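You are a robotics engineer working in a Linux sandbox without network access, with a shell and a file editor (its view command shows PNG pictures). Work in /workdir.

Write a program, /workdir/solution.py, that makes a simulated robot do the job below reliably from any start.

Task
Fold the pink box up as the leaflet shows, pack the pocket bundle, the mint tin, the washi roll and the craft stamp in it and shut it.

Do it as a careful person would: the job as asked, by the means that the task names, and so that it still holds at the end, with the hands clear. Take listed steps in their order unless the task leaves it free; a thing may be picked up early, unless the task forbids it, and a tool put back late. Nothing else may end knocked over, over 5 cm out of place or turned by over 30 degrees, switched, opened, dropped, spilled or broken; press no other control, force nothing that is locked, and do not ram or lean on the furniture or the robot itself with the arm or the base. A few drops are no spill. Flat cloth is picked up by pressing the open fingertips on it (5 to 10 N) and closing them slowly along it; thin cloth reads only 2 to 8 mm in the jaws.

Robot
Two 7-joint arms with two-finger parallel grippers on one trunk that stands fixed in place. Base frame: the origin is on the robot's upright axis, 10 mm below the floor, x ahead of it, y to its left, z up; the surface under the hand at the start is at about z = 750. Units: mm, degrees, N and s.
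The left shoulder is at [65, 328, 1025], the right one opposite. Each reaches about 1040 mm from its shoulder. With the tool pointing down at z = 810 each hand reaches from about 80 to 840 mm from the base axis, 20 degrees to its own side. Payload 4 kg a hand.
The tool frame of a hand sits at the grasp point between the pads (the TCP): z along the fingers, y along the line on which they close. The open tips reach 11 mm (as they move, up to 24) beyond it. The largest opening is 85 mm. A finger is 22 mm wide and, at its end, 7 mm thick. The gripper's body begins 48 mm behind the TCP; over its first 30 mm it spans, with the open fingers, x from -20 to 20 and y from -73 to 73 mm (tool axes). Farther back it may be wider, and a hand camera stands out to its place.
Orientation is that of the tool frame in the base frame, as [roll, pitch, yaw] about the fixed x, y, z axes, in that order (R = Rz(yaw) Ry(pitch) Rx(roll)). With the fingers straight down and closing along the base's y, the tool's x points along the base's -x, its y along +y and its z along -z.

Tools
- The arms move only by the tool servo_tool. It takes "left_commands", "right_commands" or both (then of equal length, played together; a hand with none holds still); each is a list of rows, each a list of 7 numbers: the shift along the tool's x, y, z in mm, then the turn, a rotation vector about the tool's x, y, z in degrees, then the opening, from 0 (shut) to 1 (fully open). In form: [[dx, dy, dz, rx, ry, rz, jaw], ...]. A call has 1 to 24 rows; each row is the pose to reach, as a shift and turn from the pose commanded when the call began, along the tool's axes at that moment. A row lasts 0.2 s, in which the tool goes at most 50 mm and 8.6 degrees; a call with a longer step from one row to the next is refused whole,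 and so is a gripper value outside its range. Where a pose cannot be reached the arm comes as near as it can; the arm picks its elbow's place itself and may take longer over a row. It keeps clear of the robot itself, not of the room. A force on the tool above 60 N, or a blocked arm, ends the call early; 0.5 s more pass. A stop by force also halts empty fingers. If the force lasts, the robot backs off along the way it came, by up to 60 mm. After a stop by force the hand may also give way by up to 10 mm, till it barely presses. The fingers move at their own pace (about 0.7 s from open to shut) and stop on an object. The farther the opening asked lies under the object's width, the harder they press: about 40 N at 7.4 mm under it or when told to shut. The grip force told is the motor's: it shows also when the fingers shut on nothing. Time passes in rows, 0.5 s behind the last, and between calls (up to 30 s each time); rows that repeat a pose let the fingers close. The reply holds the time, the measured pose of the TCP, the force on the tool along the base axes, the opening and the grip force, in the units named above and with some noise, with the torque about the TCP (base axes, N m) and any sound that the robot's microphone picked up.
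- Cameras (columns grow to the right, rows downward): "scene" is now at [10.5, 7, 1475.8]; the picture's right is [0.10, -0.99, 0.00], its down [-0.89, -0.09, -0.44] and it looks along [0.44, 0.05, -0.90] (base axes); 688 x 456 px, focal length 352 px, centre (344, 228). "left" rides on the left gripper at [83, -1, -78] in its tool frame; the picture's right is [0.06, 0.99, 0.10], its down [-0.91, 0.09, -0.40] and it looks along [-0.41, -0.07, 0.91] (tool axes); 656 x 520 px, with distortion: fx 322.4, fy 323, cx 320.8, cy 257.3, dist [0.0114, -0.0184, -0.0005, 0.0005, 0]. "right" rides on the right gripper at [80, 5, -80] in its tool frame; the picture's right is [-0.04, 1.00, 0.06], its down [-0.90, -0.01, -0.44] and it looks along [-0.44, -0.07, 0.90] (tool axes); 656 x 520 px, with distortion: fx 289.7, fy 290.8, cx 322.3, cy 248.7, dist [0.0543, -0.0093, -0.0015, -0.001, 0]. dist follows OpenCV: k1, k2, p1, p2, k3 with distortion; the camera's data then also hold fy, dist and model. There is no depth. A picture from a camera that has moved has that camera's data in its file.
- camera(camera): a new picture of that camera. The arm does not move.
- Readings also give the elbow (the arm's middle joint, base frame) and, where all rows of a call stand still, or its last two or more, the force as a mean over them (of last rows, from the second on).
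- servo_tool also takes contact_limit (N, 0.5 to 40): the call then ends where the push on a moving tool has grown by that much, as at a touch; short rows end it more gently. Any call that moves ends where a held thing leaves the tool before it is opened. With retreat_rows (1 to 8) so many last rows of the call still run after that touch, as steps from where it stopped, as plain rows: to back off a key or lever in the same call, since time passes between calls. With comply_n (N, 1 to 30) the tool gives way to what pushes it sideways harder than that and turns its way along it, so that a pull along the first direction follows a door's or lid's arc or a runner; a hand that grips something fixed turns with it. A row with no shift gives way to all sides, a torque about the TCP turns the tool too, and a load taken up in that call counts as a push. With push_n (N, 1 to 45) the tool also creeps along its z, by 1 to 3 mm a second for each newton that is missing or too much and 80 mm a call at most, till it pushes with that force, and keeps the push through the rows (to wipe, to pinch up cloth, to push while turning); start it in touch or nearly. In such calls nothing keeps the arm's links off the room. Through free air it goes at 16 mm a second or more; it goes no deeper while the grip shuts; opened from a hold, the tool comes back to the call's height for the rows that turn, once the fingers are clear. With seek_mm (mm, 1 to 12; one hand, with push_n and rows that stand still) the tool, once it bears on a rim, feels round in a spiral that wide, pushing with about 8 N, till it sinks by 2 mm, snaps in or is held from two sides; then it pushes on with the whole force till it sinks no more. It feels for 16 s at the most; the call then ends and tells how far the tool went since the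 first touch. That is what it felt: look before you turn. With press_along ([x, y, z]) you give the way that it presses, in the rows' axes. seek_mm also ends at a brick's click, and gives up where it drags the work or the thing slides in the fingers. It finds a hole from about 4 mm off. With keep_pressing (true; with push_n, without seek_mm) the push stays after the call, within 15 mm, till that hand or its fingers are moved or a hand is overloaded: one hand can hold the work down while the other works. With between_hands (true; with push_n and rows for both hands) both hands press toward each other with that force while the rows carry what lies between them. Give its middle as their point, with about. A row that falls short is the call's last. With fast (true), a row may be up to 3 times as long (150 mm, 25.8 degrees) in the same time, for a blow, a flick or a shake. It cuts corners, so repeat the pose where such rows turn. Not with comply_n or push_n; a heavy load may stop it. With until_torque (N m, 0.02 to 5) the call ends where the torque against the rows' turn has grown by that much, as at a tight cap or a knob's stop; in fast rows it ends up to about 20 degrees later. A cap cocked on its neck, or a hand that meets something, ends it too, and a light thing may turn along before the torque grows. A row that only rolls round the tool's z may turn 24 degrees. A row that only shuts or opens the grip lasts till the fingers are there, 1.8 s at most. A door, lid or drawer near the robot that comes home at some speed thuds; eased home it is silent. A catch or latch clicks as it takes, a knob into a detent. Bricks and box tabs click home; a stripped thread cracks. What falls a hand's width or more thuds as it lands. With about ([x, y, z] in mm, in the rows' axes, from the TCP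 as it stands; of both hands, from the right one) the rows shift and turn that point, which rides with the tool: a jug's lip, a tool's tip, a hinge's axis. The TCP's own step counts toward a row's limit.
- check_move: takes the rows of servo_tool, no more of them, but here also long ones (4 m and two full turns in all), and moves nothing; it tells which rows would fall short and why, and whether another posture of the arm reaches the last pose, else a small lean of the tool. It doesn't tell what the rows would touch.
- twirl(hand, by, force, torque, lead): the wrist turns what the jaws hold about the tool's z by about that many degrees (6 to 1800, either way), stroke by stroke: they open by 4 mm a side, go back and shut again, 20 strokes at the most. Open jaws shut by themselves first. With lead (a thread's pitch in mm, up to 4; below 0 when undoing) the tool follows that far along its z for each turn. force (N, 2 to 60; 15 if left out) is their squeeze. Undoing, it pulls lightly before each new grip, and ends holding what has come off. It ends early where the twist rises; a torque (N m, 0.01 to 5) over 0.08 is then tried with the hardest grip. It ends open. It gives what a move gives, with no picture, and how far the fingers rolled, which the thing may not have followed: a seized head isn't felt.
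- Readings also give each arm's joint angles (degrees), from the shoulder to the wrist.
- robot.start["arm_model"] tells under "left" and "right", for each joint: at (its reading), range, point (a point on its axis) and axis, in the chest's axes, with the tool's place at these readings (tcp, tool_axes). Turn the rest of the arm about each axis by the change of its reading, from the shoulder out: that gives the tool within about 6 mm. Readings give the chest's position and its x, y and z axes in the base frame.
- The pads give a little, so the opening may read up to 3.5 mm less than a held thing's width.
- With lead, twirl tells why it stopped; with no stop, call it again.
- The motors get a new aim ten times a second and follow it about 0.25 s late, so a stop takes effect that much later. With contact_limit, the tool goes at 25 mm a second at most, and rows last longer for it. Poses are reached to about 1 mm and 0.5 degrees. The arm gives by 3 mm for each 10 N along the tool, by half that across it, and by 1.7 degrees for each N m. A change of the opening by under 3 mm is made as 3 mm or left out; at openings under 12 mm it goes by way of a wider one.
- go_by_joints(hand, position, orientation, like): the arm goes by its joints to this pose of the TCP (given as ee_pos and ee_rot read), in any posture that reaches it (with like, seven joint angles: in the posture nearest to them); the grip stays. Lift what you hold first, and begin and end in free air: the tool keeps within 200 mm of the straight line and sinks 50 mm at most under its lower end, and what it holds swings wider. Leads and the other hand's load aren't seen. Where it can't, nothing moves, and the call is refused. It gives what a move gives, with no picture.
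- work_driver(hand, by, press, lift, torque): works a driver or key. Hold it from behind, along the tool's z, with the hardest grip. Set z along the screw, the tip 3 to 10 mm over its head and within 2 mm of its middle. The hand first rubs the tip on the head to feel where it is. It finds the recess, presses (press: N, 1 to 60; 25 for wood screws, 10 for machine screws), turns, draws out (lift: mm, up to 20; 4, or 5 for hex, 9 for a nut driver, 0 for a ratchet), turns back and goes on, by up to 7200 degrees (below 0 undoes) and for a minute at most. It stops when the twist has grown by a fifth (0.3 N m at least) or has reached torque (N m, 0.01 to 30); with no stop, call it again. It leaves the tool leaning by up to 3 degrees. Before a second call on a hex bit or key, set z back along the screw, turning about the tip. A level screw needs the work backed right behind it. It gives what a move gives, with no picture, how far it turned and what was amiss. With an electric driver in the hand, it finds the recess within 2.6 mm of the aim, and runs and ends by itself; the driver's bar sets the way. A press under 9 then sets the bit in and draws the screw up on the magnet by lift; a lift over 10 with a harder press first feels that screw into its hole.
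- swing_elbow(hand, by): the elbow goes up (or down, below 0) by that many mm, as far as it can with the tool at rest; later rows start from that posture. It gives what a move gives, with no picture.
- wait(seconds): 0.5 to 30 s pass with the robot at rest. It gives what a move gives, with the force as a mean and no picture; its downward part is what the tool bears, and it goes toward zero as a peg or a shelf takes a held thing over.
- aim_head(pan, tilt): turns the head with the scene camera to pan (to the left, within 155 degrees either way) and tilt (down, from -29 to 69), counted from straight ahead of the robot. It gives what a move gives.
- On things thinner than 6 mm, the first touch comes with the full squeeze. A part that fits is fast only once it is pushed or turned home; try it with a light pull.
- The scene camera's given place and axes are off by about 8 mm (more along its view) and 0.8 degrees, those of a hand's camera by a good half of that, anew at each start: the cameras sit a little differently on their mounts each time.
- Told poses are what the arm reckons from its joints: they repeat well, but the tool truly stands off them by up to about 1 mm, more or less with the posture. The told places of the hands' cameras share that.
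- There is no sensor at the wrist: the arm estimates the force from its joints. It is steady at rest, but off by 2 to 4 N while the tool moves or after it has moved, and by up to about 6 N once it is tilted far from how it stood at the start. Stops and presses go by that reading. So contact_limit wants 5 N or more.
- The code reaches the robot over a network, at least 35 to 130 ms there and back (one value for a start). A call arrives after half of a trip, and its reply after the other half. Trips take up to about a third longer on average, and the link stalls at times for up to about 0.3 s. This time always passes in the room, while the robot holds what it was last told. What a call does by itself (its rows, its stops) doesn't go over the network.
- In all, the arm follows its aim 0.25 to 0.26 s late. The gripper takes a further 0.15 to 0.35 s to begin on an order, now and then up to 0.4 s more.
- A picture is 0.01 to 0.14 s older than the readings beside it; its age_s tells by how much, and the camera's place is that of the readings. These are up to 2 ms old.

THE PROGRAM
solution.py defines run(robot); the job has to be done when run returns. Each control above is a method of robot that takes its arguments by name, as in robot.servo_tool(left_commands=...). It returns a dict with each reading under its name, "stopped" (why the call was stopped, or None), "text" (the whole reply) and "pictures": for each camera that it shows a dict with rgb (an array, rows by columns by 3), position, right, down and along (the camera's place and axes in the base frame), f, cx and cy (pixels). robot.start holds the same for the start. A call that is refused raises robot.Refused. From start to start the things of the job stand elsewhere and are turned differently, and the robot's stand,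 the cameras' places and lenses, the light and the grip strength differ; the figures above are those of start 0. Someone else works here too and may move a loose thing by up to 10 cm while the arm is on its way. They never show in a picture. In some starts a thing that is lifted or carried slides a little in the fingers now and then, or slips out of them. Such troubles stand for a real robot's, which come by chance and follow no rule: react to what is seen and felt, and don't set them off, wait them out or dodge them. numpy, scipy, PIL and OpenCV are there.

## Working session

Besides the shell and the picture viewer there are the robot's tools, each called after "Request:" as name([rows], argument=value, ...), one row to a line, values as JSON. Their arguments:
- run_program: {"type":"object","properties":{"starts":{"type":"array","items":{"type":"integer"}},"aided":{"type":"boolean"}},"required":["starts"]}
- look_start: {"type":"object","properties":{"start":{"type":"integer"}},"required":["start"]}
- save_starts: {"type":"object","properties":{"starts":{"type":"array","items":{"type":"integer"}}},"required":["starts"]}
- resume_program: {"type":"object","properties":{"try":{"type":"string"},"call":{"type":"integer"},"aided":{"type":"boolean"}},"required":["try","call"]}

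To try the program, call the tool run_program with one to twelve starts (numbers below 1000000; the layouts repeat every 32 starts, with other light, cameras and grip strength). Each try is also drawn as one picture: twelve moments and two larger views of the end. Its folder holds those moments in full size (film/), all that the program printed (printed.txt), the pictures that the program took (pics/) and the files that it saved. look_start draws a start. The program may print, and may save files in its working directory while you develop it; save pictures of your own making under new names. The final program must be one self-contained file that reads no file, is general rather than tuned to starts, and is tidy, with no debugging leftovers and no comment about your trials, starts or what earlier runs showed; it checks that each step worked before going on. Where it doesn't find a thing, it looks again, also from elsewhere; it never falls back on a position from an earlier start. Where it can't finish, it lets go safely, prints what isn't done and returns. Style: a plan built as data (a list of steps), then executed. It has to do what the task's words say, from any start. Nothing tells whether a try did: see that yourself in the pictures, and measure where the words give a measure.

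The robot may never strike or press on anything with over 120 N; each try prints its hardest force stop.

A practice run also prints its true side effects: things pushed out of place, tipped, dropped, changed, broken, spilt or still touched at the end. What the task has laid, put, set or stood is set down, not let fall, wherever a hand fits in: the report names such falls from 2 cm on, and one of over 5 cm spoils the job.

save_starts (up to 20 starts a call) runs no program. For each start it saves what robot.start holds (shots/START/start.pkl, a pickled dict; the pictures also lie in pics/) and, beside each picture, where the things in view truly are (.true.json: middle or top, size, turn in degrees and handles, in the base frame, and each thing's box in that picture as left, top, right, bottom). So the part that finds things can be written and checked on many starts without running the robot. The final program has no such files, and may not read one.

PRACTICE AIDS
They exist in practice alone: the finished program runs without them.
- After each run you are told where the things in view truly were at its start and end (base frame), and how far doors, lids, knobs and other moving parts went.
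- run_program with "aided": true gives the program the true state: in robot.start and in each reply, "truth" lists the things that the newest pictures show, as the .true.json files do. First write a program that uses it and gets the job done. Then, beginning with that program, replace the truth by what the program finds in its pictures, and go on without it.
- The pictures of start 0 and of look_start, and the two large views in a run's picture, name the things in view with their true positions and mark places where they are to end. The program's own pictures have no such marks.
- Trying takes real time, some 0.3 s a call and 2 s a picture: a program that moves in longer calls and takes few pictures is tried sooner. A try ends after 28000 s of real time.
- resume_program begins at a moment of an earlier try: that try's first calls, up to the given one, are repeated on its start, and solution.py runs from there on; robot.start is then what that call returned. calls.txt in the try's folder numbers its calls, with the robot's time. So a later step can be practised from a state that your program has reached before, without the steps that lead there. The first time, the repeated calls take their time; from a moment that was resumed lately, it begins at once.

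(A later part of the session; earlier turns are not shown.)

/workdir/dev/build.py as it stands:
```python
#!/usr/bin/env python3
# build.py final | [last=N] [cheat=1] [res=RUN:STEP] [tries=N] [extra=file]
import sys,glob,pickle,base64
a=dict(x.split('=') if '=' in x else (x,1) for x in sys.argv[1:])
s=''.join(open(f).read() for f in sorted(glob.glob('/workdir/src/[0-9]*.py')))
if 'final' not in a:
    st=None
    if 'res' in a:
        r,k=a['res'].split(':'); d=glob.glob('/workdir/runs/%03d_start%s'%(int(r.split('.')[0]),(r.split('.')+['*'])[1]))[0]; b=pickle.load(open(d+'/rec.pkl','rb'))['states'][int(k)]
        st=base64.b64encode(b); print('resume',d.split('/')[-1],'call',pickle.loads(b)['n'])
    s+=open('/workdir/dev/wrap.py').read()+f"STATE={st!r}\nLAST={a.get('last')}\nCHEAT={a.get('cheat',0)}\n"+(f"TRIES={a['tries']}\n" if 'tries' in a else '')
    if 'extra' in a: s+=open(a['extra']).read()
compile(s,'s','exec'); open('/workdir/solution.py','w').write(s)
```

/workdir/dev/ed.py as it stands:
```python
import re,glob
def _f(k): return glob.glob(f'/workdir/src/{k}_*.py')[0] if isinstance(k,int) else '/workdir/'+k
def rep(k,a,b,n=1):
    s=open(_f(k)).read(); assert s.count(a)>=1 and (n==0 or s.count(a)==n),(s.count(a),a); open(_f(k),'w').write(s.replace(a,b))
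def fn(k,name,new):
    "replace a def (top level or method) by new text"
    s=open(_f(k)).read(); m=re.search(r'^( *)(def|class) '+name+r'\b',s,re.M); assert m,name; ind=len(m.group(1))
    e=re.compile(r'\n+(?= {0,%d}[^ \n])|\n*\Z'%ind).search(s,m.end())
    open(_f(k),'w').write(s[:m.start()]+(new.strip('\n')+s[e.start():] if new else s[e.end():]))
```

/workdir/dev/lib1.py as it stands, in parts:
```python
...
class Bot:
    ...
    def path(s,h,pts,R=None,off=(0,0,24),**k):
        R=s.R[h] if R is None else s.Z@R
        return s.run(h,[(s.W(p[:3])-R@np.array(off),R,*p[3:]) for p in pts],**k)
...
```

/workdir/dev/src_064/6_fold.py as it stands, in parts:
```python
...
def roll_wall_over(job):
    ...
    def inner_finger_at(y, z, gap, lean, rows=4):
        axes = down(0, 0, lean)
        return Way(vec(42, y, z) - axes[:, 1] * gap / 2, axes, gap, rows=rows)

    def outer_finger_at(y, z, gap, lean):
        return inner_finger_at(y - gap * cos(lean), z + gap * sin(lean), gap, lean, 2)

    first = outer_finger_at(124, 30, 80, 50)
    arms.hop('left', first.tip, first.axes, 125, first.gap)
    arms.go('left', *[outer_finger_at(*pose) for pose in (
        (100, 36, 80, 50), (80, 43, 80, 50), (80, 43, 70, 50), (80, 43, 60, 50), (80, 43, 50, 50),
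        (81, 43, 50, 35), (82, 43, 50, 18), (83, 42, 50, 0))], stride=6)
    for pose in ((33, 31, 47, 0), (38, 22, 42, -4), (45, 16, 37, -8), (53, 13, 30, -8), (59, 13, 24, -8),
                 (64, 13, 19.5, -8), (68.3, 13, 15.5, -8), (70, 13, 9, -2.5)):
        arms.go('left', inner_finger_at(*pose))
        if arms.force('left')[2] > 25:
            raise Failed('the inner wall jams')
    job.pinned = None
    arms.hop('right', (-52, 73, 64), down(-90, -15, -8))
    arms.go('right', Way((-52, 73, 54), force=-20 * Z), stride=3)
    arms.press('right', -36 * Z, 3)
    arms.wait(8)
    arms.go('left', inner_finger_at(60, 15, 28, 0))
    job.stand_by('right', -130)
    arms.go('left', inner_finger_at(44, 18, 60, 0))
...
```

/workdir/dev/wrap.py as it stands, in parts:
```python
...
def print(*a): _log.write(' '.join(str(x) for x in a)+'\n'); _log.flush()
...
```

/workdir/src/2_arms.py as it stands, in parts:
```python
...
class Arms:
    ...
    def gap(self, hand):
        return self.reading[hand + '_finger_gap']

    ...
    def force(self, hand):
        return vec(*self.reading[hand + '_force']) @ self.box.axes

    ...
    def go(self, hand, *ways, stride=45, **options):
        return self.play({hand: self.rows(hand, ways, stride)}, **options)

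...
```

```bash
cd /workdir && dev/L -f 66 | grep -v "grip cost\|NOTE heard\|NOTE sound" | cut -c1-125 | head -190
```

```text
--- 066_start0
12:   #197 NOTE stopped in row 4 (left hand): the held thing left the tool; 
20: TRUE pocket bundle [128,292,9] yaw -77 tilt 0
20: DROP pocket bundle row 17 at [39,50,94]
20: 3D #357 bundle s52 [23,52,30] tilt86/90 e[-1,-1,3] 16s
20: TRUE pocket bundle [24,52,27] yaw 1 tilt 90
20:   #358 NOTE left hand out of reach, approached as far as the arm can: row 15 (row 15: joint 6, 7 at its end (1 is at the 
20: pack pocket bundle an arm fell short of its aim
20:   #362 NOTE left hand out of reach, approached as far as the arm can: row 3 (row 3: joint 6, 7 at its end (1 is at the sh
20: TRUE pocket bundle [24,52,27] yaw 1 tilt 90
20: pack pocket bundle an arm fell short of its aim
20: GAVE UP pocket bundle
21:   #365 NOTE left hand out of reach, approached as far as the arm can: row 3 (row 3: joint 6, 7 at its end (1 is at the sh
21: TRUE mint tin [-9,295,11] yaw 0 tilt 0
21: pack mint tin an arm fell short of its aim
21:   #368 NOTE left hand out of reach, approached as far as the arm can: row 3 (row 3: joint 6, 7 at its end (1 is at the sh
21: TRUE mint tin [-9,295,11] yaw 0 tilt 0
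21: pack mint tin an arm fell short of its aim
21:   #371 NOTE left hand out of reach, approached as far as the arm can: row 3 (row 3: joint 6, 7 at its end (1 is at the sh
21: TRUE mint tin [-9,295,11] yaw 0 tilt 0
21: pack mint tin an arm fell short of its aim
21: GAVE UP mint tin
22:   #374 NOTE left hand out of reach, approached as far as the arm can: row 3 (row 3: joint 6, 7 at its end (1 is at the sh
22: TRUE washi roll [-35,190,10] yaw -13 tilt 0
22: pack washi roll an arm fell short of its aim
22:   #377 NOTE left hand out of reach, approached as far as the arm can: row 3 (row 3: joint 6, 7 at its end (1 is at the sh
22: TRUE washi roll [-35,190,10] yaw -13 tilt 0
22: pack washi roll an arm fell short of its aim
22:   #380 NOTE left hand out of reach, approached as far as the arm can: row 3 (row 3: joint 6, 7 at its end (1 is at the sh
22: TRUE washi roll [-35,190,10] yaw -13 tilt 0
22: pack washi roll an arm fell short of its aim
22: GAVE UP washi roll
23:   #383 NOTE left hand out of reach, approached as far as the arm can: row 3 (row 3: joint 6, 7 at its end (1 is at the sh
23: TRUE craft stamp [134,216,11] yaw 103 tilt 0
23: pack craft stamp an arm fell short of its aim
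23:   #386 NOTE left hand out of reach, approached as far as the arm can: row 3 (row 3: joint 6, 7 at its end (1 is at the sh
23: TRUE craft stamp [134,216,11] yaw 103 tilt 0
23: pack craft stamp an arm fell short of its aim
23:   #389 NOTE left hand out of reach, approached as far as the arm can: row 3 (row 3: joint 6, 7 at its end (1 is at the sh
23: TRUE craft stamp [134,216,11] yaw 103 tilt 0
23: pack craft stamp an arm fell short of its aim
23: GAVE UP craft stamp
24:   #405 NOTE stopped in row 3 (right hand): the held thing left the tool; 
24:   #409 NOTE stopped in row 2 (right hand): the held thing left the tool; 
24:   lid print -0.02 0.01 (14, 16)
24: shut the lid: the lid doesn't stay shut
24:   #433 NOTE stopped in row 8 (right hand): the held thing left the tool; 
24:   #439 NOTE stopped in row 2 (right hand): the held thing left the tool; 
24:   lid print 0.97 0.97 (12, 12)
--- 066_start1
20: TRUE pocket bundle [105,167,9] yaw 152 tilt 0
20: DROP pocket bundle row 9 at [49,54,95]
20: 3D #364 bundle s79 [67,137,9] tilt0/180 e[1,-1,0] 25s
20: TRUE pocket bundle [66,138,9] yaw 180 tilt 180
20:   #373 NOTE stopped in row 15 (left hand): the held thing left the tool; 
20: pack pocket bundle a move was stopped (stopped in row 15 (left hand): the held thing left the tool; the commanded pose is
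20: 3D #386 bundle s86 [31,24,12] tilt0/180 e[-0,0,0] 16s
20: TRUE pocket bundle [31,23,12] yaw 180 tilt 180
21: TRUE mint tin [21,204,11] yaw -9 tilt 0
21: DROP mint tin row 9 at [-9,75,95]
21: 3D #409 tin s76 [-1,144,10] tilt1/180 e[0,0,-1] 14s
21: TRUE mint tin [-2,144,11] yaw 16 tilt 180
21: TRUE mint tin [-35,17,14] yaw 13 tilt 180
22: TRUE washi roll [47,263,10] yaw 3 tilt 0
22: DROP washi roll row 9 at [24,135,95]
22: 3D #443 roll s72 [24,136,9] tilt0/0 e[0,1,-1] 14s
22: TRUE washi roll [23,135,10] yaw 3 tilt 0
22: TRUE washi roll [32,-36,13] yaw -2 tilt 0
23: TRUE craft stamp [130,229,10] yaw 118 tilt 0
23: DROP craft stamp row 7 at [77,135,79]
23: 3D #477 stamp s69 [77,133,13] tilt13/0 e[2,1,3] 18s
23: TRUE craft stamp [75,133,10] yaw 115 tilt 0
23: TRUE craft stamp [-81,159,10] yaw 114 tilt 0
23:   #495 NOTE stopped in row 11 (left hand): the held thing left the tool; 
23: pack craft stamp a move was stopped (stopped in row 11 (left hand): the held thing left the tool; the commanded pose is n
23: 3D #508 stamp s68 [-12,137,13] tilt9/0 e[-0,-2,3] 16s
23: TRUE craft stamp [-12,139,10] yaw -177 tilt 0
23: TRUE craft stamp [-43,-36,13] yaw -91 tilt 0
24:   lid print 0.93 0.93 (12, 12)
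--- 066_start2
20: TRUE pocket bundle [-57,145,9] yaw -105 tilt 0
20: DROP pocket bundle row 14 at [31,14,95]
20: 3D #360 bundle s91 [26,28,13] tilt0/0 e[-0,0,1] 17s
20: TRUE pocket bundle [26,28,12] yaw -177 tilt 0
20:   #361 NOTE left hand out of reach, approached as far as the arm can: row 12 (row 12: joint 7 at its end (1 is at the sho
20: pack pocket bundle an arm fell short of its aim
20: 3D #375 bundle s90 [26,28,13] tilt0/0 e[0,0,1] 13s
20: TRUE pocket bundle [26,28,12] yaw -177 tilt 0
20:   #376 NOTE left hand out of reach, approached as far as the arm can: row 12 (row 12: joint 7 at its end (1 is at the sho
20: pack pocket bundle an arm fell short of its aim
20:   #379 NOTE left hand out of reach, approached as far as the arm can: row 2 (row 2: joint 7 at its end (1 is at the shoul
20: lifting the left hand: an arm fell short of its aim
20: GAVE UP pocket bundle
21: 3D #392 tin s92 [115,205,21] tilt26/0 e[1,1,10] 11s
21: TRUE mint tin [114,204,11] yaw 18 tilt 0
21: TRUE mint tin [40,179,11] yaw 17 tilt 0
21: DROP mint tin row 10 at [-22,34,95]
21: 3D #426 tin s72 [-54,6,16] tilt9/180 e[1,-0,3] 11s
21: TRUE mint tin [-55,6,14] yaw -131 tilt 180
21: TRUE mint tin [-35,17,14] yaw -95 tilt 180
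22: TRUE washi roll [-45,250,10] yaw -11 tilt 0
22: DROP washi roll row 11 at [-5,70,95]
22: 3D #462 roll s69 [-6,118,13] tilt11/180 e[1,-1,3] 16s
22: TRUE washi roll [-7,119,10] yaw 12 tilt 180
22: TRUE washi roll [31,-38,13] yaw 3 tilt 180
23: TRUE craft stamp [118,297,11] yaw 52 tilt 0
23: DROP craft stamp row 17 at [-13,5,96]
23: 3D #496 stamp s30 [3,16,35] tilt7/0 e[-1,2,4] 16s
23: TRUE craft stamp [4,14,31] yaw 77 tilt 0
23: 3D #509 stamp s27 [3,16,35] tilt7/0 e[-1,2,4] 17s
23: 3D #535 stamp s10 [-185,-65,26] tilt84/0 e[-184,-88,-5] 15s
23: 3D #545 stamp s32 [3,14,27] tilt9/0 e[-0,-0,-4] 17s
23: 3D #555 stamp s17 [-182,347,55] tilt31/0 e[-200,324,25] 17s
23: 3D #565 stamp s-8 [-2,430,49] tilt87/0 e[-24,415,18] 16s
23: 3D #575 stamp s14 [-15,560,30] tilt78/0 e[-42,544,-1] 17s
23: 3D #585 stamp s26 [127,553,38] tilt23/0 e[99,544,7] 15s
23: 3D #595 stamp s20 [333,36,16] tilt85/0 e[329,37,-14] 16s
23: TRUE craft stamp [3,14,31] yaw 77 tilt 0
23: pack craft stamp the craft stamp isn't seen
23: GAVE UP craft stamp
24:   lid print 0.92 0.92 (12, 12)
--- 066_start3
20: TRUE pocket bundle [-31,169,9] yaw -116 tilt 0
20: DROP pocket bundle row 15 at [31,14,94]
20: 3D #358 bundle s85 [30,19,12] tilt0/0 e[0,1,-0] 20s
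20: TRUE pocket bundle [30,19,12] yaw -174 tilt 0
21: TRUE mint tin [34,272,9] yaw 40 tilt 0
21: DROP mint tin row 11 at [0,95,95]
21: 3D #381 tin s78 [-21,154,10] tilt0/180 e[0,-0,0] 10s
21: TRUE mint tin [-21,154,9] yaw -32 tilt 180
21: TRUE mint tin [-35,17,12] yaw -32 tilt 180
22: TRUE washi roll [57,164,9] yaw 25 tilt 0
22: DROP washi roll row 10 at [33,11,95]
22: 3D #417 roll s32 [40,48,47] tilt49/42 e[1,1,4] 15s
22: TRUE washi roll [39,47,42] yaw 15 tilt 42
22: 3D #432 roll s21 [-67,-6,26] tilt86/82 e[-109,-52,-17] 12s
22: 3D #458 roll s22 [-196,339,53] tilt84/82 e[-232,296,11] 10s
22: 3D #468 roll s23 [-38,16,25] tilt37/82 e[-76,-27,-17] 13s
22: 3D #478 roll s22 [-210,359,25] tilt75/82 e[-247,317,-17] 10s
22: 3D #488 roll s3 [-37,295,21] tilt87/82 e[-74,251,-22] 12s
22: 3D #498 roll s18 [-211,491,24] tilt89/82 e[-246,448,-19] 10s
22: 3D #508 roll s21 [144,611,25] tilt84/82 e[109,567,-18] 10s
22: 3D #518 roll s34 [302,47,23] tilt85/82 e[264,2,-20] 10s
22: TRUE washi roll [38,44,42] yaw 54 tilt 82
22: pack washi roll the washi roll isn't seen
22: GAVE UP washi roll
23: 3D #530 stamp s62 [-63,277,13] tilt13/0 e[1,2,2] 17s
23: TRUE craft stamp [-64,274,10] yaw 159 tilt 0
23: TRUE craft stamp [-1,158,10] yaw 156 tilt 0
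23: DROP craft stamp row 16 at [-28,-3,96]
23: 3D #564 stamp s40 [-35,27,32] tilt1/0 e[-1,1,-0] 17s
23: TRUE craft stamp [-34,26,32] yaw -113 tilt 0
23: TRUE craft stamp [-40,-38,13] yaw -90 tilt 0
24:   #590 NOTE stopped in row 3 (right hand): the held thing left the tool; 
24:   lid print 0.89 0.89 (12, 12)
--- 066_start4
12:   #205 NOTE stopped in row 4 (left hand): the held thing left the tool; 
12:   #207 NOTE stopped in row 4 (left hand): the held thing left the tool; 
20: TRUE pocket bundle [4,345,9] yaw 151 tilt 0
20: DROP pocket bundle row 16 at [25,38,94]
20: 3D #376 bundle s59 [12,52,26] tilt90/90 e[0,-0,1] 22s
20: TRUE pocket bundle [11,52,25] yaw -180 tilt 90
20:   #395 NOTE left hand out of reach, approached as far as the arm can: row 14 (row 14: joint 6, 7 at its end (1 is at the 
20: TRUE pocket bundle [-20,282,9] yaw 0 tilt 180
20: pack pocket bundle an arm fell short of its aim
20:   #404 NOTE left hand out of reach, approached as far as the arm can: row 14 (row 14: joint 6, 7 at its end (1 is at the 
20: TRUE pocket bundle [-20,282,9] yaw 0 tilt 180
20: pack pocket bundle an arm fell short of its aim
20: GAVE UP pocket bundle
21: TRUE mint tin [99,261,9] yaw -45 tilt 0
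21:   #411 NOTE left hand out of reach, approached as far as the arm can: row 6 (row 6: joint 6, 7 at its end (1 is at the sh
21: pack mint tin an arm fell short of its aim
21: TRUE mint tin [99,261,9] yaw -45 tilt 0
21:   #417 NOTE left hand out of reach, approached as far as the arm can: row 6 (row 6: joint 6, 7 at its end (1 is at the sh
21: pack mint tin an arm fell short of its aim
21: TRUE mint tin [99,261,9] yaw -45 tilt 0
21:   #423 NOTE left hand out of reach, approached as far as the arm can: row 6 (row 6: joint 6, 7 at its end (1 is at the sh
21: pack mint tin an arm fell short of its aim
21: GAVE UP mint tin
22: TRUE washi roll [112,161,9] yaw -8 tilt 0
22:   #429 NOTE left hand out of reach, approached as far as the arm can: row 4 (row 4: joint 6, 7 at its end (1 is at the sh
22: pack washi roll an arm fell short of its aim
22: TRUE washi roll [112,161,9] yaw -8 tilt 0
22:   #435 NOTE left hand out of reach, approached as far as the arm can: row 4 (row 4: joint 6, 7 at its end (1 is at the sh
22: pack washi roll an arm fell short of its aim
22: TRUE washi roll [112,161,9] yaw -8 tilt 0
22:   #441 NOTE left hand out of reach, approached as far as the arm can: row 4 (row 4: joint 6, 7 at its end (1 is at the sh
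22: pack washi roll an arm fell short of its aim
22: GAVE UP washi roll
23: TRUE craft stamp [-54,174,10] yaw 152 tilt 0
```

```bash
cd /workdir && dev/L 66.11 11 12 | cut -c1-150 | head -120
```

```text
== 11 raise_front_wall #151 t=267 [457,-193,745]2.0 s0.98 e[0.4,0.6,0.1,-0.0] 
    .152 l[-39.0,164.9,110.7] F[1,-1,1] 
    .153 r[-0.0,-45.8,83.0] F[-0,-1,2] 
  look #155 t=271 [456,-193,745]1.9 s0.96 e[-0.3,0.4,0.1,-0.1] 
    .156 r[-0.1,-45.4,83.3] F[-0,-1,2] 
    .157 r[-0.3,-45.1,2.9] F[2,-4,41] 
    .158 l[12.4,189.9,109.9] F[-1,-1,-0] 
  look #161 t=278 [457,-193,745]1.8 s0.99 e[0.4,0.4,0.1,-0.2] inner wall=0/0
    .162 l[12.8,195.7,4.6] F[0,-1,3] 
    .163 l[12.5,190.8,0.2] F[-2,2,4] 
    .164 l[12.5,190.0,0.6] F[-2,16,3] 
    .165 l[12.5,165.3,42.6] F[-0,10,14] wt=7 iw=54 
    .166 l[12.8,196.0,41.1] F[-1,1,1] wt=0 iw=24 
    .167 l[12.5,189.2,110.8] F[-2,-1,2] 
  look #170 t=291 [456,-193,745]1.7 s0.99 e[0.4,0.4,0.1,-0.3] inner wall=24/24
    .171 l[12.6,195.6,2.0] F[-2,-2,2] 
    .172 l[12.2,87.1,87.1] F[-1,2,4] fw=70 wt=9 iw=42 
    .173 l[-1.7,67.5,57.8] F[-4,1,36] fw=92 ffe=98 wt=18 iw=71 nfe=100 
    .174 l[-1.8,66.7,57.8] F[-2,3,39] wt=24 iw=65 
    .175 l[-1.9,66.0,57.5] F[-0,4,39] ffe=101 wt=28 iw=60 nfe=102 
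    .176 l[-1.8,65.7,57.2] F[-1,5,39] wt=32 iw=56 
    .177 l[-1.7,65.5,56.7] F[-1,4,39] wt=35 iw=54 
    .178 l[-1.7,65.2,56.6] F[-1,5,39] ffe=103 wt=37 iw=51 
    .179 l[-0.1,85.7,90.3] F[-2,-0,3] fw=64 ffe=91 wt=19 iw=42 nfe=90 
    .180 l[0.2,169.6,119.7] F[-1,-2,0] fw=52 wt=17 iw=37 
  look #183 t=315 [457,-193,745]1.7 s0.99 e[0.9,0.1,0.1,-0.3] front wall=50/52 wall top=36/17 inner wall=20/37
done: raise the front wall
== 12 roll_wall_over #183 t=315 [457,-193,745]1.7 s0.99 e[0.9,0.1,0.1,-0.3] wall top=36/17 inner wall=20/37
    .184 l[42.2,97.4,61.7] F[-0,0,-0] g80.0/0 
    .185 l[42.7,56.5,47.5] F[-1,-1,3] g50.7/0 fw=91 ffe=94 wt=30 iw=73 nfe=94 
    .186 l[42.7,54.7,38.1] F[-2,-1,8] g47.6/2 fs=82 wt=27 iw=88 
  #187 NOTE stopped in row 4 (left hand): the held thing left the tool; 
    .187 l[43.6,57.8,30.8] F[-2,4,3] g40.6/11 ffe=92 ns=83 iw=101 nfe=92 
  #188 NOTE stopped in row 1 (left hand): the held thing left the tool; 
    .188 l[41.5,59.0,24.3] F[-1,1,1] g50.7/18 r[-0.3,-45.8,4.0] F[1,-2,8] fw=78 ffe=89 wt=16 iw=94 nfe=89 box[-0.2,-4.3,-0.7]
    .189 l[41.9,58.8,24.3] F[1,1,-0] g50.7/22 r[-0.2,-45.9,3.1] F[0,-10,45] 
    .190 l[41.5,60.8,23.1] F[-0,-4,1] g50.7/22 fs=85 iw=97 
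    .191 l[41.4,61.3,23.1] F[-0,-8,6] g50.7/23 
    .192 l[41.4,62.1,23.1] F[-0,-12,5] g50.7/22 
    .193 l[41.1,63.2,23.1] F[1,-14,3] g50.7/23 box[-0.2,-2.9,-0.7]
    .194 l[40.5,64.7,23.1] F[1,-16,2] g50.7/23 
    .195 l[40.6,66.5,23.9] F[-2,-9,8] g50.7/23 fw=72 ns=85 box[-0.6,-1.9,0.3]
    .196 r[-51.5,73.9,63.1] F[1,0,3] box[1.6,2.4,-0.7]
    .197 r[-52.5,73.2,53.3] F[1,0,25] wt=19 
    .198 r[-52.6,75.1,51.7] F[1,2,41] fs=89 wt=22 ns=89 
    .199 r[-52.5,76.7,50.7] F[1,1,43] iw=100 
    .200 r[-52.5,77.0,50.7] F[0,-2,47] 
    .201 fw=75 
    .202 l[42.9,75.6,19.7] F[-1,3,2] g51.1/23 iw=102 
    .203 r[-39.5,-129.5,109.2] F[1,0,1] fw=67 wt=20 iw=100 box[2.1,1.0,-0.7]
    .204 l[42.5,73.3,19.4] F[-1,-0,3] g60.5/0 fs=86 fw=57 wt=17 ns=86 iw=60 box[1.8,-2.0,-0.7]
    .205 l[0.6,139.7,110.0] F[0,-2,0] fw=53 box[2.5,-5.1,-0.7]
  look #208 t=371 [460,-198,745]0.7 s0.91 e[1.0,0.1,0.1,-0.3] front wall=47/53 wall top=85/17 inner wall=97/59
roll it over till its tabs catch: the tabs haven't caught
    .209 l[-5.2,144.9,130.3] F[-1,-1,-1] 
    .210 r[-41.1,-125.2,128.9] F[1,-0,1] 
== 12 roll_wall_over #210 t=373 [460,-198,745]0.7 s0.91 e[1.0,0.1,0.1,-0.3] wall top=85/17 inner wall=97/59
    .211 l[-4.7,164.1,110.8] F[-0,-0,2] 
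    .212 r[0.2,-45.0,82.1] F[-1,1,2] 
  look #214 t=379 [460,-198,745]0.9 s0.88 e[0.8,0.1,0.1,-0.1] wall top=81/17 inner wall=100/59
    .215 r[0.3,-44.9,81.8] F[-0,1,2] 
    .216 r[-0.4,-44.6,2.9] F[2,-0,46] 
    .217 l[41.2,97.9,60.9] F[-0,1,-1] g80.7/0 
    .218 l[41.8,57.3,43.7] F[2,1,2] g51.5/8 fw=84 ffe=91 wt=20 iw=91 
    .219 l[41.9,55.8,33.0] F[-2,-1,-2] g55.4/1 wt=17 iw=79 
    .220 l[42.5,58.2,29.9] F[-2,2,9] g46.4/9 fw=89 wt=10 iw=62 
    .221 l[42.8,61.7,29.4] F[-0,2,11] g45.6/14 iw=65 
    .222 l[42.7,65.4,27.6] F[-2,3,15] g45.6/14 fw=84 wt=12 iw=68 
    .223 l[42.7,68.5,27.3] F[-3,3,16] g45.6/14 fw=81 wt=15 
    .224 l[42.7,71.0,26.9] F[-3,2,14] g45.6/14 fw=78 wt=17 
    .225 l[42.6,74.2,26.0] F[-2,2,11] g45.6/14 fw=74 wt=19 iw=70 
    .226 l[42.8,73.9,25.6] F[-4,4,13] g46.4/15 fw=72 
    .227 r[-51.2,74.3,65.6] F[0,1,10] fw=67 ffe=86 wt=22 iw=73 box[0.5,-5.7,0.1]
    .228 r[-52.1,77.3,56.1] F[1,6,33] fw=55 wt=30 iw=86 box[-0.1,-10.7,0.1]
    .229 r[-52.0,78.6,55.0] F[0,3,52] 
    .230 r[-52.0,79.3,54.4] F[0,2,52] iw=88 
    .231 r[-52.1,79.9,53.9] F[1,2,53] fs=88 ns=88 nfe=90 
    .232 fs=90 ns=90 iw=92 box[-1.6,-12.6,0.1]
    .233 l[42.1,76.4,10.1] F[2,1,-6] g48.8/20 nfe=88 
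    .234 r[-39.8,-129.9,108.9] F[2,1,1] fs=82 fw=60 ffe=84 wt=23 ns=86 iw=80 box[-1.1,-8.8,0.1]
    .235 l[42.5,72.9,18.9] F[-1,-1,3] g60.5/0 fw=52 wt=17 iw=62 
    .236 l[0.9,138.9,110.2] F[-3,-1,1] iw=60 
  look #239 t=432 [460,-207,745]0.6 s0.93 e[1.3,-0.0,0.1,-0.4] front wall=45/52 wall top=82/17 inner wall=94/60
roll it over till its tabs catch: the tabs haven't caught
    .240 r[-39.1,-120.6,129.1] F[0,-1,1] 
    .241 l[0.3,147.3,130.7] F[-1,-1,0] 
== 12 roll_wall_over #241 t=435 [460,-207,745]0.6 s0.93 e[1.3,-0.0,0.1,-0.4] wall top=82/17 inner wall=94/60
    .242 r[0.5,-44.5,82.3] F[0,-1,3] 
  look #244 t=437 [460,-207,745]0.7 s0.87 e[1.0,0.1,0.1,-0.3] wall top=78/17 inner wall=94/60
    .245 r[0.5,-44.8,82.3] F[0,-1,3] 
    .246 r[-0.1,-45.2,2.9] F[1,-3,44] 
    .247 l[42.2,97.5,61.2] F[0,0,1] g80.3/0 
    .248 l[41.7,58.1,41.9] F[-0,-0,3] g50.3/1 fw=87 ffe=90 wt=24 iw=89 nfe=90 
    .249 l[41.6,55.9,30.7] F[-1,-1,2] g47.6/1 wt=26 iw=97 
  #250 NOTE stopped in row 4 (left hand): the held thing left the tool; 
    .250 l[42.6,59.5,24.6] F[-1,2,2] g47.6/7 fs=85 fw=79 wt=15 iw=71 box[-0.7,-7.3,0.3]
    .251 l[42.4,59.6,25.6] F[0,2,3] g47.2/12 r[0.0,-46.0,2.7] F[0,-4,46] fw=81 wt=12 
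    .252 l[42.3,62.2,24.6] F[-1,0,8] g46.8/12 wt=15 
    .253 l[42.4,67.3,23.3] F[-0,1,9] g46.8/12 fw=74 wt=19 iw=74 
    .254 l[42.5,69.9,22.6] F[-1,0,8] g46.8/12 fw=71 
    .255 l[42.5,71.4,22.1] F[1,-1,8] g47.2/12 ffe=86 wt=21 iw=76 
    .256 l[42.5,71.8,22.2] F[2,-4,6] g48.0/12 fw=69 
    .257 l[42.3,71.2,22.2] F[-1,-0,7] g47.6/13 fw=66 
    .258 r[-51.3,74.9,64.4] F[2,-0,7] 
    .259 r[-51.7,78.2,56.1] F[1,7,33] fw=56 ffe=84 wt=27 iw=88 box[-1.1,-10.0,0.3]
    .260 r[-51.8,79.9,55.4] F[2,2,49] 
    .261 r[-51.7,80.9,54.7] F[2,1,48] fs=86 
    .262 r[-51.9,81.6,54.0] F[1,-1,51] iw=90 
    .263 fs=90 ffe=88 wt=29 ns=90 iw=93 box[-1.9,-11.6,0.3]
    .264 l[40.7,77.1,9.6] F[-0,3,1] g48.8/20 
    .265 r[-39.5,-129.1,109.0] F[1,2,0] fs=82 fw=60 ffe=83 wt=22 ns=86 iw=82 nfe=87 box[-0.5,-8.7,0.3]
    .266 l[41.7,72.6,18.7] F[1,-0,1] g60.8/0 fw=51 wt=17 iw=63 
    .267 l[-0.7,138.6,111.1] F[-1,-1,1] 
  look #270 t=508 [461,-216,745]0.3 s0.90 e[1.1,-0.0,0.1,-0.7] front wall=45/52 wall top=86/17 inner wall=96/63
roll it over till its tabs catch: the tabs haven't caught
    .271 l[-3.5,146.9,131.1] F[-0,0,0] 
    .272 r[-39.2,-118.9,128.8] F[1,-0,2] 
NOT DONE: roll it over till its tabs catch; draw the lid into reach; fold the near wing up; make room behind the lid; fold the far wing up; fold the f
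== end #272 t=510 [461,-216,745]0.3 s0.90 e[1.0,-0.2,0.1,-0.7] floor=0/0 front wall=45/52 wall top=86/17 inner wall=96/63 back wall=0/-0 lid=0/0 flap=
```

```bash
cd /workdir && for s in 7 9 10 12; do dev/L -f 66.$s | grep -v "grip cost\|NOTE heard\|NOTE sound\|TRUE\|fell short\|DROP" | sed 's/hand out of reach, approached as far as the arm can//' | cut -c1-100 | head -16; done
```

```text
--- 066_start7
12:   #192 NOTE stopped in row 4 (left hand): the held thing left the tool; 
12:   #193 NOTE stopped in row 1 (left hand): the held thing left the tool; 
12:   #194 NOTE stopped in row 1 (left hand): the held thing left the tool; 
20: 3D #362 bundle s57 [-10,103,24] tilt57/55 e[0,0,-0] 16s
20:   #363 NOTE left : row 13 (row 13: joint 7 at its end (1 is at the shoulder); short by 1.0 mm a
20:   #367 NOTE left : row 3 (row 3: joint 7 at its end (1 is at the shoulder); short by 3.0 mm and
20: GAVE UP pocket bundle
21:   #370 NOTE left : row 3 (row 3: joint 7 at its end (1 is at the shoulder); short by 11.0 mm an
21:   #373 NOTE left : row 3 (row 3: joint 7 at its end (1 is at the shoulder); short by 10.0 mm an
21:   #376 NOTE left : row 3 (row 3: joint 7 at its end (1 is at the shoulder); short by 10.0 mm an
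21: GAVE UP mint tin
22:   #379 NOTE left : row 3 (row 3: joint 7 at its end (1 is at the shoulder); short by 4.0 mm and
22:   #382 NOTE left : row 3 (row 3: joint 7 at its end (1 is at the shoulder); short by 4.0 mm and
22:   #385 NOTE left : row 3 (row 3: joint 7 at its end (1 is at the shoulder); short by 4.0 mm and
22: GAVE UP washi roll
--- 066_start9
12:   #188 NOTE stopped in row 4 (left hand): the held thing left the tool; 
12:   #190 NOTE stopped in row 4 (left hand): the held thing left the tool; 
20: 3D #360 bundle s77 [29,16,13] tilt0/0 e[0,-0,1] 16s
21: 3D #381 tin s77 [5,137,19] tilt25/0 e[-1,-1,8] 7s
22: 3D #429 roll s41 [52,9,30] tilt1/0 e[0,1,1] 14s
23: 3D #463 stamp s36 [3,109,16] tilt80/90 e[2,0,1] 18s
24:   lid print 0.96 0.96 (12, 12)
--- 066_start10
12:   #195 NOTE stopped in row 4 (left hand): the held thing left the tool; 
20: 3D #370 bundle s97 [7,18,12] tilt0/180 e[0,0,-1] 17s
20: 3D #391 bundle s93 [31,18,12] tilt0/180 e[-0,-1,-1] 15s
21: 3D #412 tin s54 [-31,184,25] tilt45/39 e[0,0,2] 14s
22: 3D #460 roll s40 [7,18,35] tilt5/1 e[1,-0,3] 16s
23: 3D #494 stamp s65 [27,111,14] tilt12/0 e[2,-1,3] 16s
24:   lid print 0.95 0.95 (12, 12)
--- 066_start12
12:   #192 NOTE stopped in row 4 (left hand): the held thing left the tool; 
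12:   #196 NOTE stopped in row 7 (left hand): the held thing left the tool; 
20: 3D #361 bundle s46 [-10,41,28] tilt89/90 e[-0,1,1] 14s
20:   #380 NOTE left : row 13 (row 13: joint 6, 7 at its end (1 is at the shoulder); short by 2.0 m
20:   #389 NOTE left : row 13 (row 13: joint 6, 7 at its end (1 is at the shoulder); short by 1.0 m
20: GAVE UP pocket bundle
21:   #398 NOTE left : row 6 (row 6: joint 6, 7 at its end (1 is at the shoulder); short by 8.0 mm 
21:   #410 NOTE left : row 3 (row 3: joint 6, 7 at its end (1 is at the shoulder); short by 1.0 mm 
21:   #421 NOTE left : row 3 (row 3: joint 6, 7 at its end (1 is at the shoulder); short by 1.0 mm 
21: GAVE UP mint tin
22:   #432 NOTE left : row 3 (row 3: joint 6, 7 at its end (1 is at the shoulder); short by 1.0 mm 
22:   #443 NOTE left : row 3 (row 3: joint 6, 7 at its end (1 is at the shoulder); short by 1.0 mm 
22:   #454 NOTE left : row 3 (row 3: joint 6, 7 at its end (1 is at the shoulder); short by 1.0 mm 
22: GAVE UP washi roll
23:   #463 NOTE left : row 12 (row 12: joint 6, 7 at its end (1 is at the shoulder); short by 1.0 m
```

```bash
cd /workdir && cat > dev/roll.py <<'E'
import sys,glob,re
for r in sys.argv[1:]:
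  for d in sorted(glob.glob('/workdir/runs/%03d_start*'%int(r)),key=lambda d:int(d.split('start')[-1])):
    try: L=open(d+'/log.txt').read()
    except: continue
    m=re.search(r'== 11 (.*?)== 12 (.*?)(== 13|== end)',L,re.S)
    if not m: continue
    a,b=m.group(1),m.group(2)
    pr=[l for l in a.split('\n') if re.search(r' l\[.*F\[-?\d+,-?\d+,(2[5-9]|[34]\d)\]',l)]
    yz=[re.search(r'l\[[^,]*,([^,]*),([^\]]*)\]',l).groups() for l in pr]
    wt=[(re.search(r'wt=(\d+)',l) or [0,'.'])[1] for l in pr]; iw=[(re.search(r'iw=(\d+)',l) or [0,'.'])[1] for l in pr]
    end=re.findall(r'wall top=(\d+/\d+)',a)[-1:]
    first=b.split('== 12')[0]
    g=re.findall(r' g([\d.]+)/(\d+)',first)[2:]
    print(d.split('/')[-1].replace('_start','.'),'z',yz[0][1],yz[-1][1],'y',yz[0][0],yz[-1][0],'wt',','.join(wt),'iw',iw[0],iw[-1],*end,'stops',first.count('held thing'),'tries',b.count('== 12')+1,'g',' '.join(f'{float(x):.0f}' for x,f in g[:6]))
E
python3 dev/roll.py 60 61 62 64 66
```

```text
060.4 z 57.6 56.4 y 68.1 65.5 wt 18,33,35,.,39,. iw 72 50 34/20 stops 0 tries 1 g 
060.7 z 57.9 56.5 y 67.1 57.7 wt 14,.,.,16,24,31 iw 81 56 30/14 stops 6 tries 1 g 
060.10 z 57.8 56.9 y 67.6 65.8 wt 24,29,32,34,37,39 iw 65 50 34/18 stops 0 tries 1 g 
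060.16 z 57.2 56.7 y 67.1 65.9 wt 31,35,37,39,.,42 iw 58 48 39/21 stops 0 tries 1 g 
060.18 z 57.9 57.3 y 68.5 66.6 wt 20,25,28,31,34,. iw 69 54 21/16 stops 1 tries 1 g 
060.27 z 58.0 57.2 y 68.1 66.1 wt 18,23,27,30,33,36 iw 72 54 28/16 stops 1 tries 1 g 
061.2 z 58.1 57.1 y 68.2 65.9 wt 17,23,28,31,34,37 iw 71 51 30/17 stops 1 tries 1 g 
061.5 z 57.8 57.0 y 68.5 66.7 wt 20,24,27,30,.,34 iw 70 56 26/15 stops 3 tries 1 g 
061.10 z 58.2 56.9 y 68.2 66.1 wt 17,22,26,30,33,36 iw 69 51 28/16 stops 0 tries 1 g 
061.17 z 57.3 55.9 y 66.1 64.3 wt 24,31,34,38,40,43 iw 64 45 32/20 stops 0 tries 1 g 
061.19 z 58.4 56.3 y 68.5 66.5 wt 25,30,35,39,43,47 iw 59 40 23/23 stops 3 tries 1 g 
061.23 z 57.9 56.8 y 69.1 67.3 wt 17,20,24,27,31,34 iw 72 55 26/15 stops 1 tries 1 g 
061.30 z 57.7 56.9 y 68.3 66.0 wt 15,20,23,26,30,32 iw 75 57 33/14 stops 0 tries 1 g 
061.31 z 57.7 56.6 y 69.6 67.8 wt 18,23,26,28,31,33 iw 70 56 19/14 stops 1 tries 1 g 
062.5 z 57.7 56.2 y 67.8 65.7 wt 21,27,31,34,38,40 iw 68 48 31/19 stops 2 tries 1 g 
062.6 z 57.3 55.9 y 66.1 64.5 wt 29,36,40,42,45,48 iw 60 41 38/23 stops 1 tries 1 g 
062.8 z 57.5 56.1 y 66.4 64.3 wt 24,32,36,39,42,46 iw 64 42 35/22 stops 1 tries 1 g 
062.18 z 57.7 56.7 y 66.6 65.1 wt 25,32,35,38,40,42 iw 64 46 36/20 stops 1 tries 1 g 
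062.23 z 57.7 56.6 y 68.7 66.8 wt 21,26,30,34,36,38 iw 68 50 28/18 stops 1 tries 1 g 
062.27 z 57.7 56.1 y 65.8 64.0 wt 28,34,37,40,43,47 iw 60 41 31/23 stops 1 tries 1 g 
064.15 z 58.0 56.5 y 68.0 65.7 wt 19,25,30,33,35,38 iw 70 51 33/17 stops 0 tries 1 g 
064.20 z 57.5 56.6 y 66.2 64.8 wt 26,31,34,36,38,40 iw 64 . 41/19 stops 0 tries 1 g 
064.21 z 57.3 55.2 y 66.5 63.2 wt 16,27,33,37,42,47 iw 72 40 39/22 stops 0 tries 1 g 
064.22 z 57.3 56.2 y 67.1 65.8 wt 31,35,38,41,43,45 iw 58 . 36/22 stops 1 tries 1 g 
064.24 z 57.6 56.6 y 68.8 67.3 wt 29,35,38,41,44,46 iw 59 42 33/23 stops 1 tries 1 g 
064.25 z 58.0 55.9 y 66.6 63.0 wt 15,26,31,37,42,46 iw 74 42 43/21 stops 3 tries 1 g 
064.26 z 57.7 56.8 y 67.6 65.9 wt 19,24,27,29,32,34 iw 69 54 23/15 stops 2 tries 1 g 
064.28 z 57.4 56.5 y 66.6 64.8 wt 24,30,33,36,39,41 iw 64 46 36/19 stops 1 tries 1 g 
064.29 z 58.0 57.2 y 69.3 68.1 wt 22,25,28,30,.,34 iw 67 56 24/16 stops 2 tries 1 g 
064.225 z 57.8 56.9 y 68.4 66.8 wt 19,22,25,28,31,34 iw 71 56 36/15 stops 1 tries 1 g 
066.0 z 57.5 55.7 y 66.8 64.6 wt 25,32,36,41,47,51 iw 62 37 39/24 stops 1 tries 1 g 48 42 38 31 31 24
066.1 z 58.1 56.7 y 67.1 64.7 wt 18,24,28,32,35,38 iw 71 51 34/17 stops 0 tries 1 g 49 42 39 32 26 21
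066.2 z 58.0 56.8 y 67.9 65.5 wt 19,24,28,32,35,38 iw 70 51 29/17 stops 0 tries 1 g 49 44 40 33 27 20
066.3 z 57.8 57.1 y 67.9 66.0 wt 19,24,28,30,32,34 iw 70 55 31/16 stops 0 tries 1 g 49 45 39 32 25 21
066.4 z 58.0 56.3 y 67.6 65.0 wt 16,23,28,33,37,42 iw 70 45 32/19 stops 2 tries 1 g 47 42 36 32 31 25
066.7 z 57.8 56.9 y 67.5 65.0 wt 14,18,22,25,29,32 iw 75 58 29/14 stops 3 tries 1 g 48 41 38 32 26 22
066.9 z 57.8 57.0 y 68.8 67.5 wt 17,21,24,27,29,32 iw 72 58 23/14 stops 2 tries 1 g 49 44 38 38 33 32
066.10 z 57.3 56.3 y 66.6 65.2 wt 28,33,36,39,42,44 iw 60 43 33/21 stops 2 tries 1 g 48 43 36 38 31 25
066.11 z 57.8 56.6 y 67.5 65.2 wt 18,24,28,32,35,37 iw 71 51 36/17 stops 2 tries 3 g 48 41 51 51 51 51
066.12 z 57.8 57.0 y 67.0 64.7 wt 17,23,27,31,34,37 iw 72 52 29/16 stops 2 tries 1 g 49 42 38 31 25 21
```

```bash
cd /workdir && dev/L 66.3 12 12 | cut -c1-130 | head -19;  dev/L 66.7 12 12 | cut -c1-130 | grep -v NOTE | head -12; cat dev/exp_roll.py | head -30; grep -n "" runs/066_start11/calls.txt | sed -n 187,190p | cut -c1-300
```

```text
== 12 roll_wall_over #183 t=328 [447,-197,736]-0.4 s0.98 e[-0.4,0.5,-0.2,-0.4] wall top=31/16 inner wall=23/37
    .184 l[41.4,97.9,59.9] F[-1,1,-1] g80.9/0 
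    .185 l[41.6,54.8,47.0] F[-2,-0,6] g51.3/1 fw=91 ffe=93 iw=77 wt=25 
    .186 l[41.7,54.3,38.7] F[-1,4,10] g49.0/4 fs=82 iw=90 wt=23 
    .187 l[41.8,56.8,33.3] F[-1,4,13] g44.9/6 ns=83 iw=100 wt=25 
    .188 l[42.2,61.0,26.5] F[-0,3,11] g38.8/5 fs=84 ffe=92 iw=108 wt=29 
    .189 l[42.5,64.1,24.5] F[-1,3,13] g32.3/8 ns=85 iw=112 wt=32 
    .190 l[42.7,68.4,22.2] F[1,2,10] g25.2/6 fs=86 iw=117 wt=39 
    .191 l[42.8,70.8,19.1] F[2,-1,7] g21.1/6 iw=123 wt=42 
    .192 l[42.7,72.8,17.6] F[2,-2,4] g17.3/7 ns=87 wt=48 
    .193 l[42.8,73.2,15.5] F[2,-1,4] g10.9/7 wt=56 
    .194 r[-51.2,72.0,63.7] F[-1,-1,2] iw=120 
  #195 NOTE heard: click, click
    .195 r[-52.8,69.9,52.9] F[0,-4,25] fs=89 iw=100 wt=80 
    .196 r[-52.8,69.5,51.2] F[2,0,41] ns=89 iw=91 wt=90 
    .197 r[-52.8,69.4,50.9] F[1,0,43] iw=88 wt=92 
    .198 r[-52.8,69.4,50.8] F[1,-0,44] 
    .199 
    .200 l[41.9,73.6,14.0] F[-0,1,-1] g27.5/0 
== 12 roll_wall_over #184 t=333 [626,-150,733]-9.0 s0.99 e[0.8,-0.4,-0.1,-0.0] wall top=29/14 inner wall=26/39
    .185 l[42.1,97.6,61.5] F[1,1,-2] g79.9/0 fw=52 
    .186 l[43.1,55.7,47.8] F[-1,0,5] g50.8/1 nfe=93 fw=91 wt=22 iw=78 ffe=93 
    .187 l[43.3,54.8,40.0] F[-3,2,9] g48.4/4 fs=81 iw=91 
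    .188 l[43.5,58.1,36.7] F[-6,5,14] g41.2/6 ns=82 iw=98 
    .189 l[44.3,60.6,28.1] F[-0,1,9] g37.7/3 fs=84 wt=28 iw=106 
    .190 l[44.5,63.9,23.3] F[1,-2,7] g32.1/6 ns=85 nfe=91 wt=32 iw=113 ffe=91 
    .191 l[44.4,68.0,21.4] F[1,-1,5] g26.0/5 fs=86 wt=38 iw=117 
    .192 l[43.2,69.8,14.7] F[-1,0,2] g21.6/4 ns=87 iw=124 box[-0.3,1.0,0.0]
    .193 l[42.5,70.9,14.5] F[-1,-0,2] g20.9/2 r[0.5,-45.3,3.8] F[-1,-0,4] wt=41 
    .194 l[43.3,71.4,14.8] F[-0,1,1] g20.9/2 r[0.7,-45.9,4.0] F[0,0,3] box[0.9,2.6,-1.0]
    .195 l[42.7,71.8,14.9] F[4,-1,-1] g20.9/3 r[0.6,-45.8,3.2] F[1,-6,40] 
import numpy as np, cv2, pickle, json
from scipy.spatial.transform import Rotation as Rot
_log=open('log.txt','w')
def print(*a): _log.write(' '.join(str(x) for x in a)+'\n'); _log.flush()
def V(*a): return np.array(a,float)
EX,EY,EZ=np.eye(3)
def sin(a): return np.sin(np.radians(a))
def cos(a): return np.cos(np.radians(a))
def unit(v):
    v=np.asarray(v,float); return v/np.linalg.norm(v)
def rot(axis,deg): return Rot.from_rotvec(unit(axis)*np.radians(deg)).as_matrix()
def span(a,b,step): return np.linspace(a,b,int(np.ceil(abs(b-a)/step))+1)
DOWN=np.diag([1.,-1,-1])
def ori(yaw=0,lx=0,ly=0):
    "tool down, yawed, its body leaning toward +X by lx and +Y by ly"
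    return Rot.from_rotvec(np.radians([-ly,lx,0])).as_matrix()@rot([0,0,1],yaw)@DOWN
def things(r):
    t=r.get('truth',[]); t=t['things'] if isinstance(t,dict) else t
    return {x['name'].replace('pink box ',''):x for x in t}
def extra(r):
    return ' | '.join(l for l in r['text'].split('\n') if l and not l.startswith(('clock','stops so far','left_','right_','chest','head pan','left joints allow','right joints allow')))
PIV={'left side':(81.5,0),'right side':(-81.5,0),'front wall':(0,76.5),'back wall':(0,-76.5)}
def true_frame(r):
    T=things(r); A=[];B=[]
    for k,v in PIV.items():
        if k in T: A.append(v);B.append(T[k]['pivot'][:2])
    A.append((0,0));B.append(T['pink box']['centre'][:2])
    A=np.array(A,float);B=np.array(B,float)
    Z=rot([0,0,1],T['pink box']['yaw']-180)
    c=(B-A@Z[:2,:2].T).mean(0)
187:187 329.9 s servo_tool
188:188 331.3 s servo_tool
189:189 332.0 s servo_tool
190:190 333.4 s servo_tool
```

```bash
cd /workdir && cat > /tmp/e4.py <<'E'
import sys; sys.path.insert(0,'/workdir/dev')
from ed import *
rep(6,'''        (100, 36, 80, 50), (80, 43, 80, 50), (80, 43, 70, 50), (80, 43, 60, 50), (80, 43, 50, 50),
        (81, 43, 50, 35), (82, 43, 50, 18), (83, 42, 50, 0))], stride=6)
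    for pose in ((33, 31, 47, 0), (38, 22, 42, -4), (45, 16, 37, -8), (53, 13, 30, -8), (59, 13, 24, -8),
                 (64, 13, 19.5, -8), (68.3, 13, 15.5, -8), (70, 13, 9, -2.5)):
        arms.go('left', inner_finger_at(*pose))
        if arms.force('left')[2] > 25:
''','''        (100, 36, 80, 50), (80, 43, 80, 50), (80, 43, 68, 50), (80, 43, 56, 50), (80, 43, 43, 50),
        (80, 43, 43, 35), (80.5, 43, 43, 18), (81, 43, 43, 0))], stride=6)
    for pose in ((41, 35, 39, 0), (45, 27, 35.5, -4), (49, 20, 32, -8), (54, 15, 28, -8), (59, 13, 24, -8),
                 (64, 13, 19.5, -8), (68.3, 13, 15.5, -8), (70, 13, 9, -2.5)):
        arms.go('left', inner_finger_at(*pose))
        if arms.force('left')[2] > 30 or arms.gap('left') > 46:
''')
E
python3 /tmp/e4.py; python3 dev/build.py res=66.11:12 last=13
```

```text
resume 066_start11 call 183
```

Request:
resume_program(try="066_start11", call=183, aided=true)

```text
start 11: the program ran to its end; ended at 374 s after 28 calls; force stops 0; side effects: none; picture: runs/067_start11/film.png
truly, at the start (base frame, mm): pink box middle [431.0, -239.0, 747.0], turned -172.0 degrees; pocket bundle middle [390.0, 59.0, 754.0], turned -91.0 degrees; pink box inside top [432.0, -241.0, 748.0], turned -172.0 degrees; mint tin middle [441.0, 190.0, 756.0], turned 0.0 degrees; washi roll middle [372.0, 185.0, 755.0], turned -43.0 degrees; craft stamp middle [466.0, 72.0, 755.0], turned 30.0 degrees; pink box left side middle [536.0, -224.0, 747.0], turned to -0.0 degrees (shut 90.0, open 0.0); pink box left back ear middle [551.0, -324.0, 747.0], turned to 0.0 degrees (shut 90.0, open 0.0); pink box back wall middle [446.0, -340.0, 747.0], turned to -0.0 degrees (shut 90.0, open 0.0); pink box front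 wall middle [416.0, -139.0, 747.0], turned to -0.0 degrees (shut 90.0, open 0.0); pink box left front ear middle [521.0, -123.0, 747.0], turned to -0.0 degrees (shut 90.0, open 0.0); pink box wall top middle [412.0, -112.0, 747.0], turned to -0.0 degrees (shut 90.0, open 0.0); pink box right side middle [326.0, -255.0, 747.0], turned to -0.0 degrees (shut 90.0, open 0.0); pink box inner wall middle [408.0, -85.0, 747.0], turned to 0.0 degrees (shut 90.0, open 0.0); pink box right back ear middle [341.0, -355.0, 747.0], turned to 0.0 degrees (shut 90.0, open 0.0); pink box lid middle [460.0, -435.0, 747.0], turned to 0.0 degrees (shut 90.0, open 0.0)
truly, at the end (base frame, mm): pink box middle [458.0, -194.0, 747.0], turned -178.0 degrees; pocket bundle middle [390.0, 59.0, 754.0], turned -91.0 degrees; pink box inside top [458.0, -195.0, 748.0], turned -178.0 degrees; mint tin middle [441.0, 190.0, 756.0], turned 0.0 degrees; washi roll middle [372.0, 185.0, 755.0], turned -43.0 degrees; craft stamp middle [466.0, 72.0, 755.0], turned 30.0 degrees; pink box wall top middle [456.0, -120.0, 796.0], turned to 92.5 degrees (shut 90.0, open 0.0); pink box right back ear middle [406.0, -268.0, 771.0], turned to 90.0 degrees (shut 90.0, open 0.0); pink box front wall middle [456.0, -117.0, 772.0], turned to 89.4 degrees (shut 90.0, open 0.0); pink box inner wall middle [456.0, -124.0, 771.0], turned to 86.7 degrees (shut 90.0, open 0.0); pink box right front ear middle [404.0, -122.0, 772.0], turned to 89.6 degrees (shut 90.0, open 0.0); pink box back wall middle [461.0, -295.0, 747.0], turned to -0.0 degrees (shut 90.0, open 0.0); pink box lid middle [464.0, -391.0, 747.0], turned to 0.0 degrees (shut 90.0, open 0.0); pink box left back ear middle [514.0, -265.0, 771.0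], turned to 91.2 degrees (shut 90.0, open 0.0); pink box right lid wing middle [368.0, -397.0, 747.0], turned to 0.0 degrees (shut 90.0, open 0.0); pink box right side middle [377.0, -196.0, 772.0], turned to 89.7 degrees (shut 90.0, open 0.0)
truly, parts that move: pink box left side turns from 90 (shut) to 0 (open) degrees: -0 at the start, -0 to 143.4 on the way, 89.7 at the end; pink box left back ear turns from 90 (shut) to 0 (open) degrees: 0 at the start, -20.4 to 159.8 on the way, 91.2 at the end; pink box back wall turns from 90 (shut) to 0 (open) degrees: -0 at the start, -0 to 0.6 on the way, -0 at the end; pink box front wall turns from 90 (shut) to 0 (open) degrees: -0 at the start, -0.1 to 92.3 on the way, 89.4 at the end; pink box left front ear turns from 90 (shut) to 0 (open) degrees: -0 at the start, -20.4 to 159.8 on the way, 89.6 at the end; pink box wall top turns from 90 (shut) to 0 (open) degrees: -0 at the start, -0 to 94 on the way, 92.5 at the end; pink box right side turns from 90 (shut) to 0 (open) degrees: -0 at the start, -0 to 143.6 on the way, 89.7 at the end; pink box inner wall turns from 90 (shut) to 0 (open) degrees: 0 at the start, 0 to 123.1 on the way, 86.7 at the end
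```

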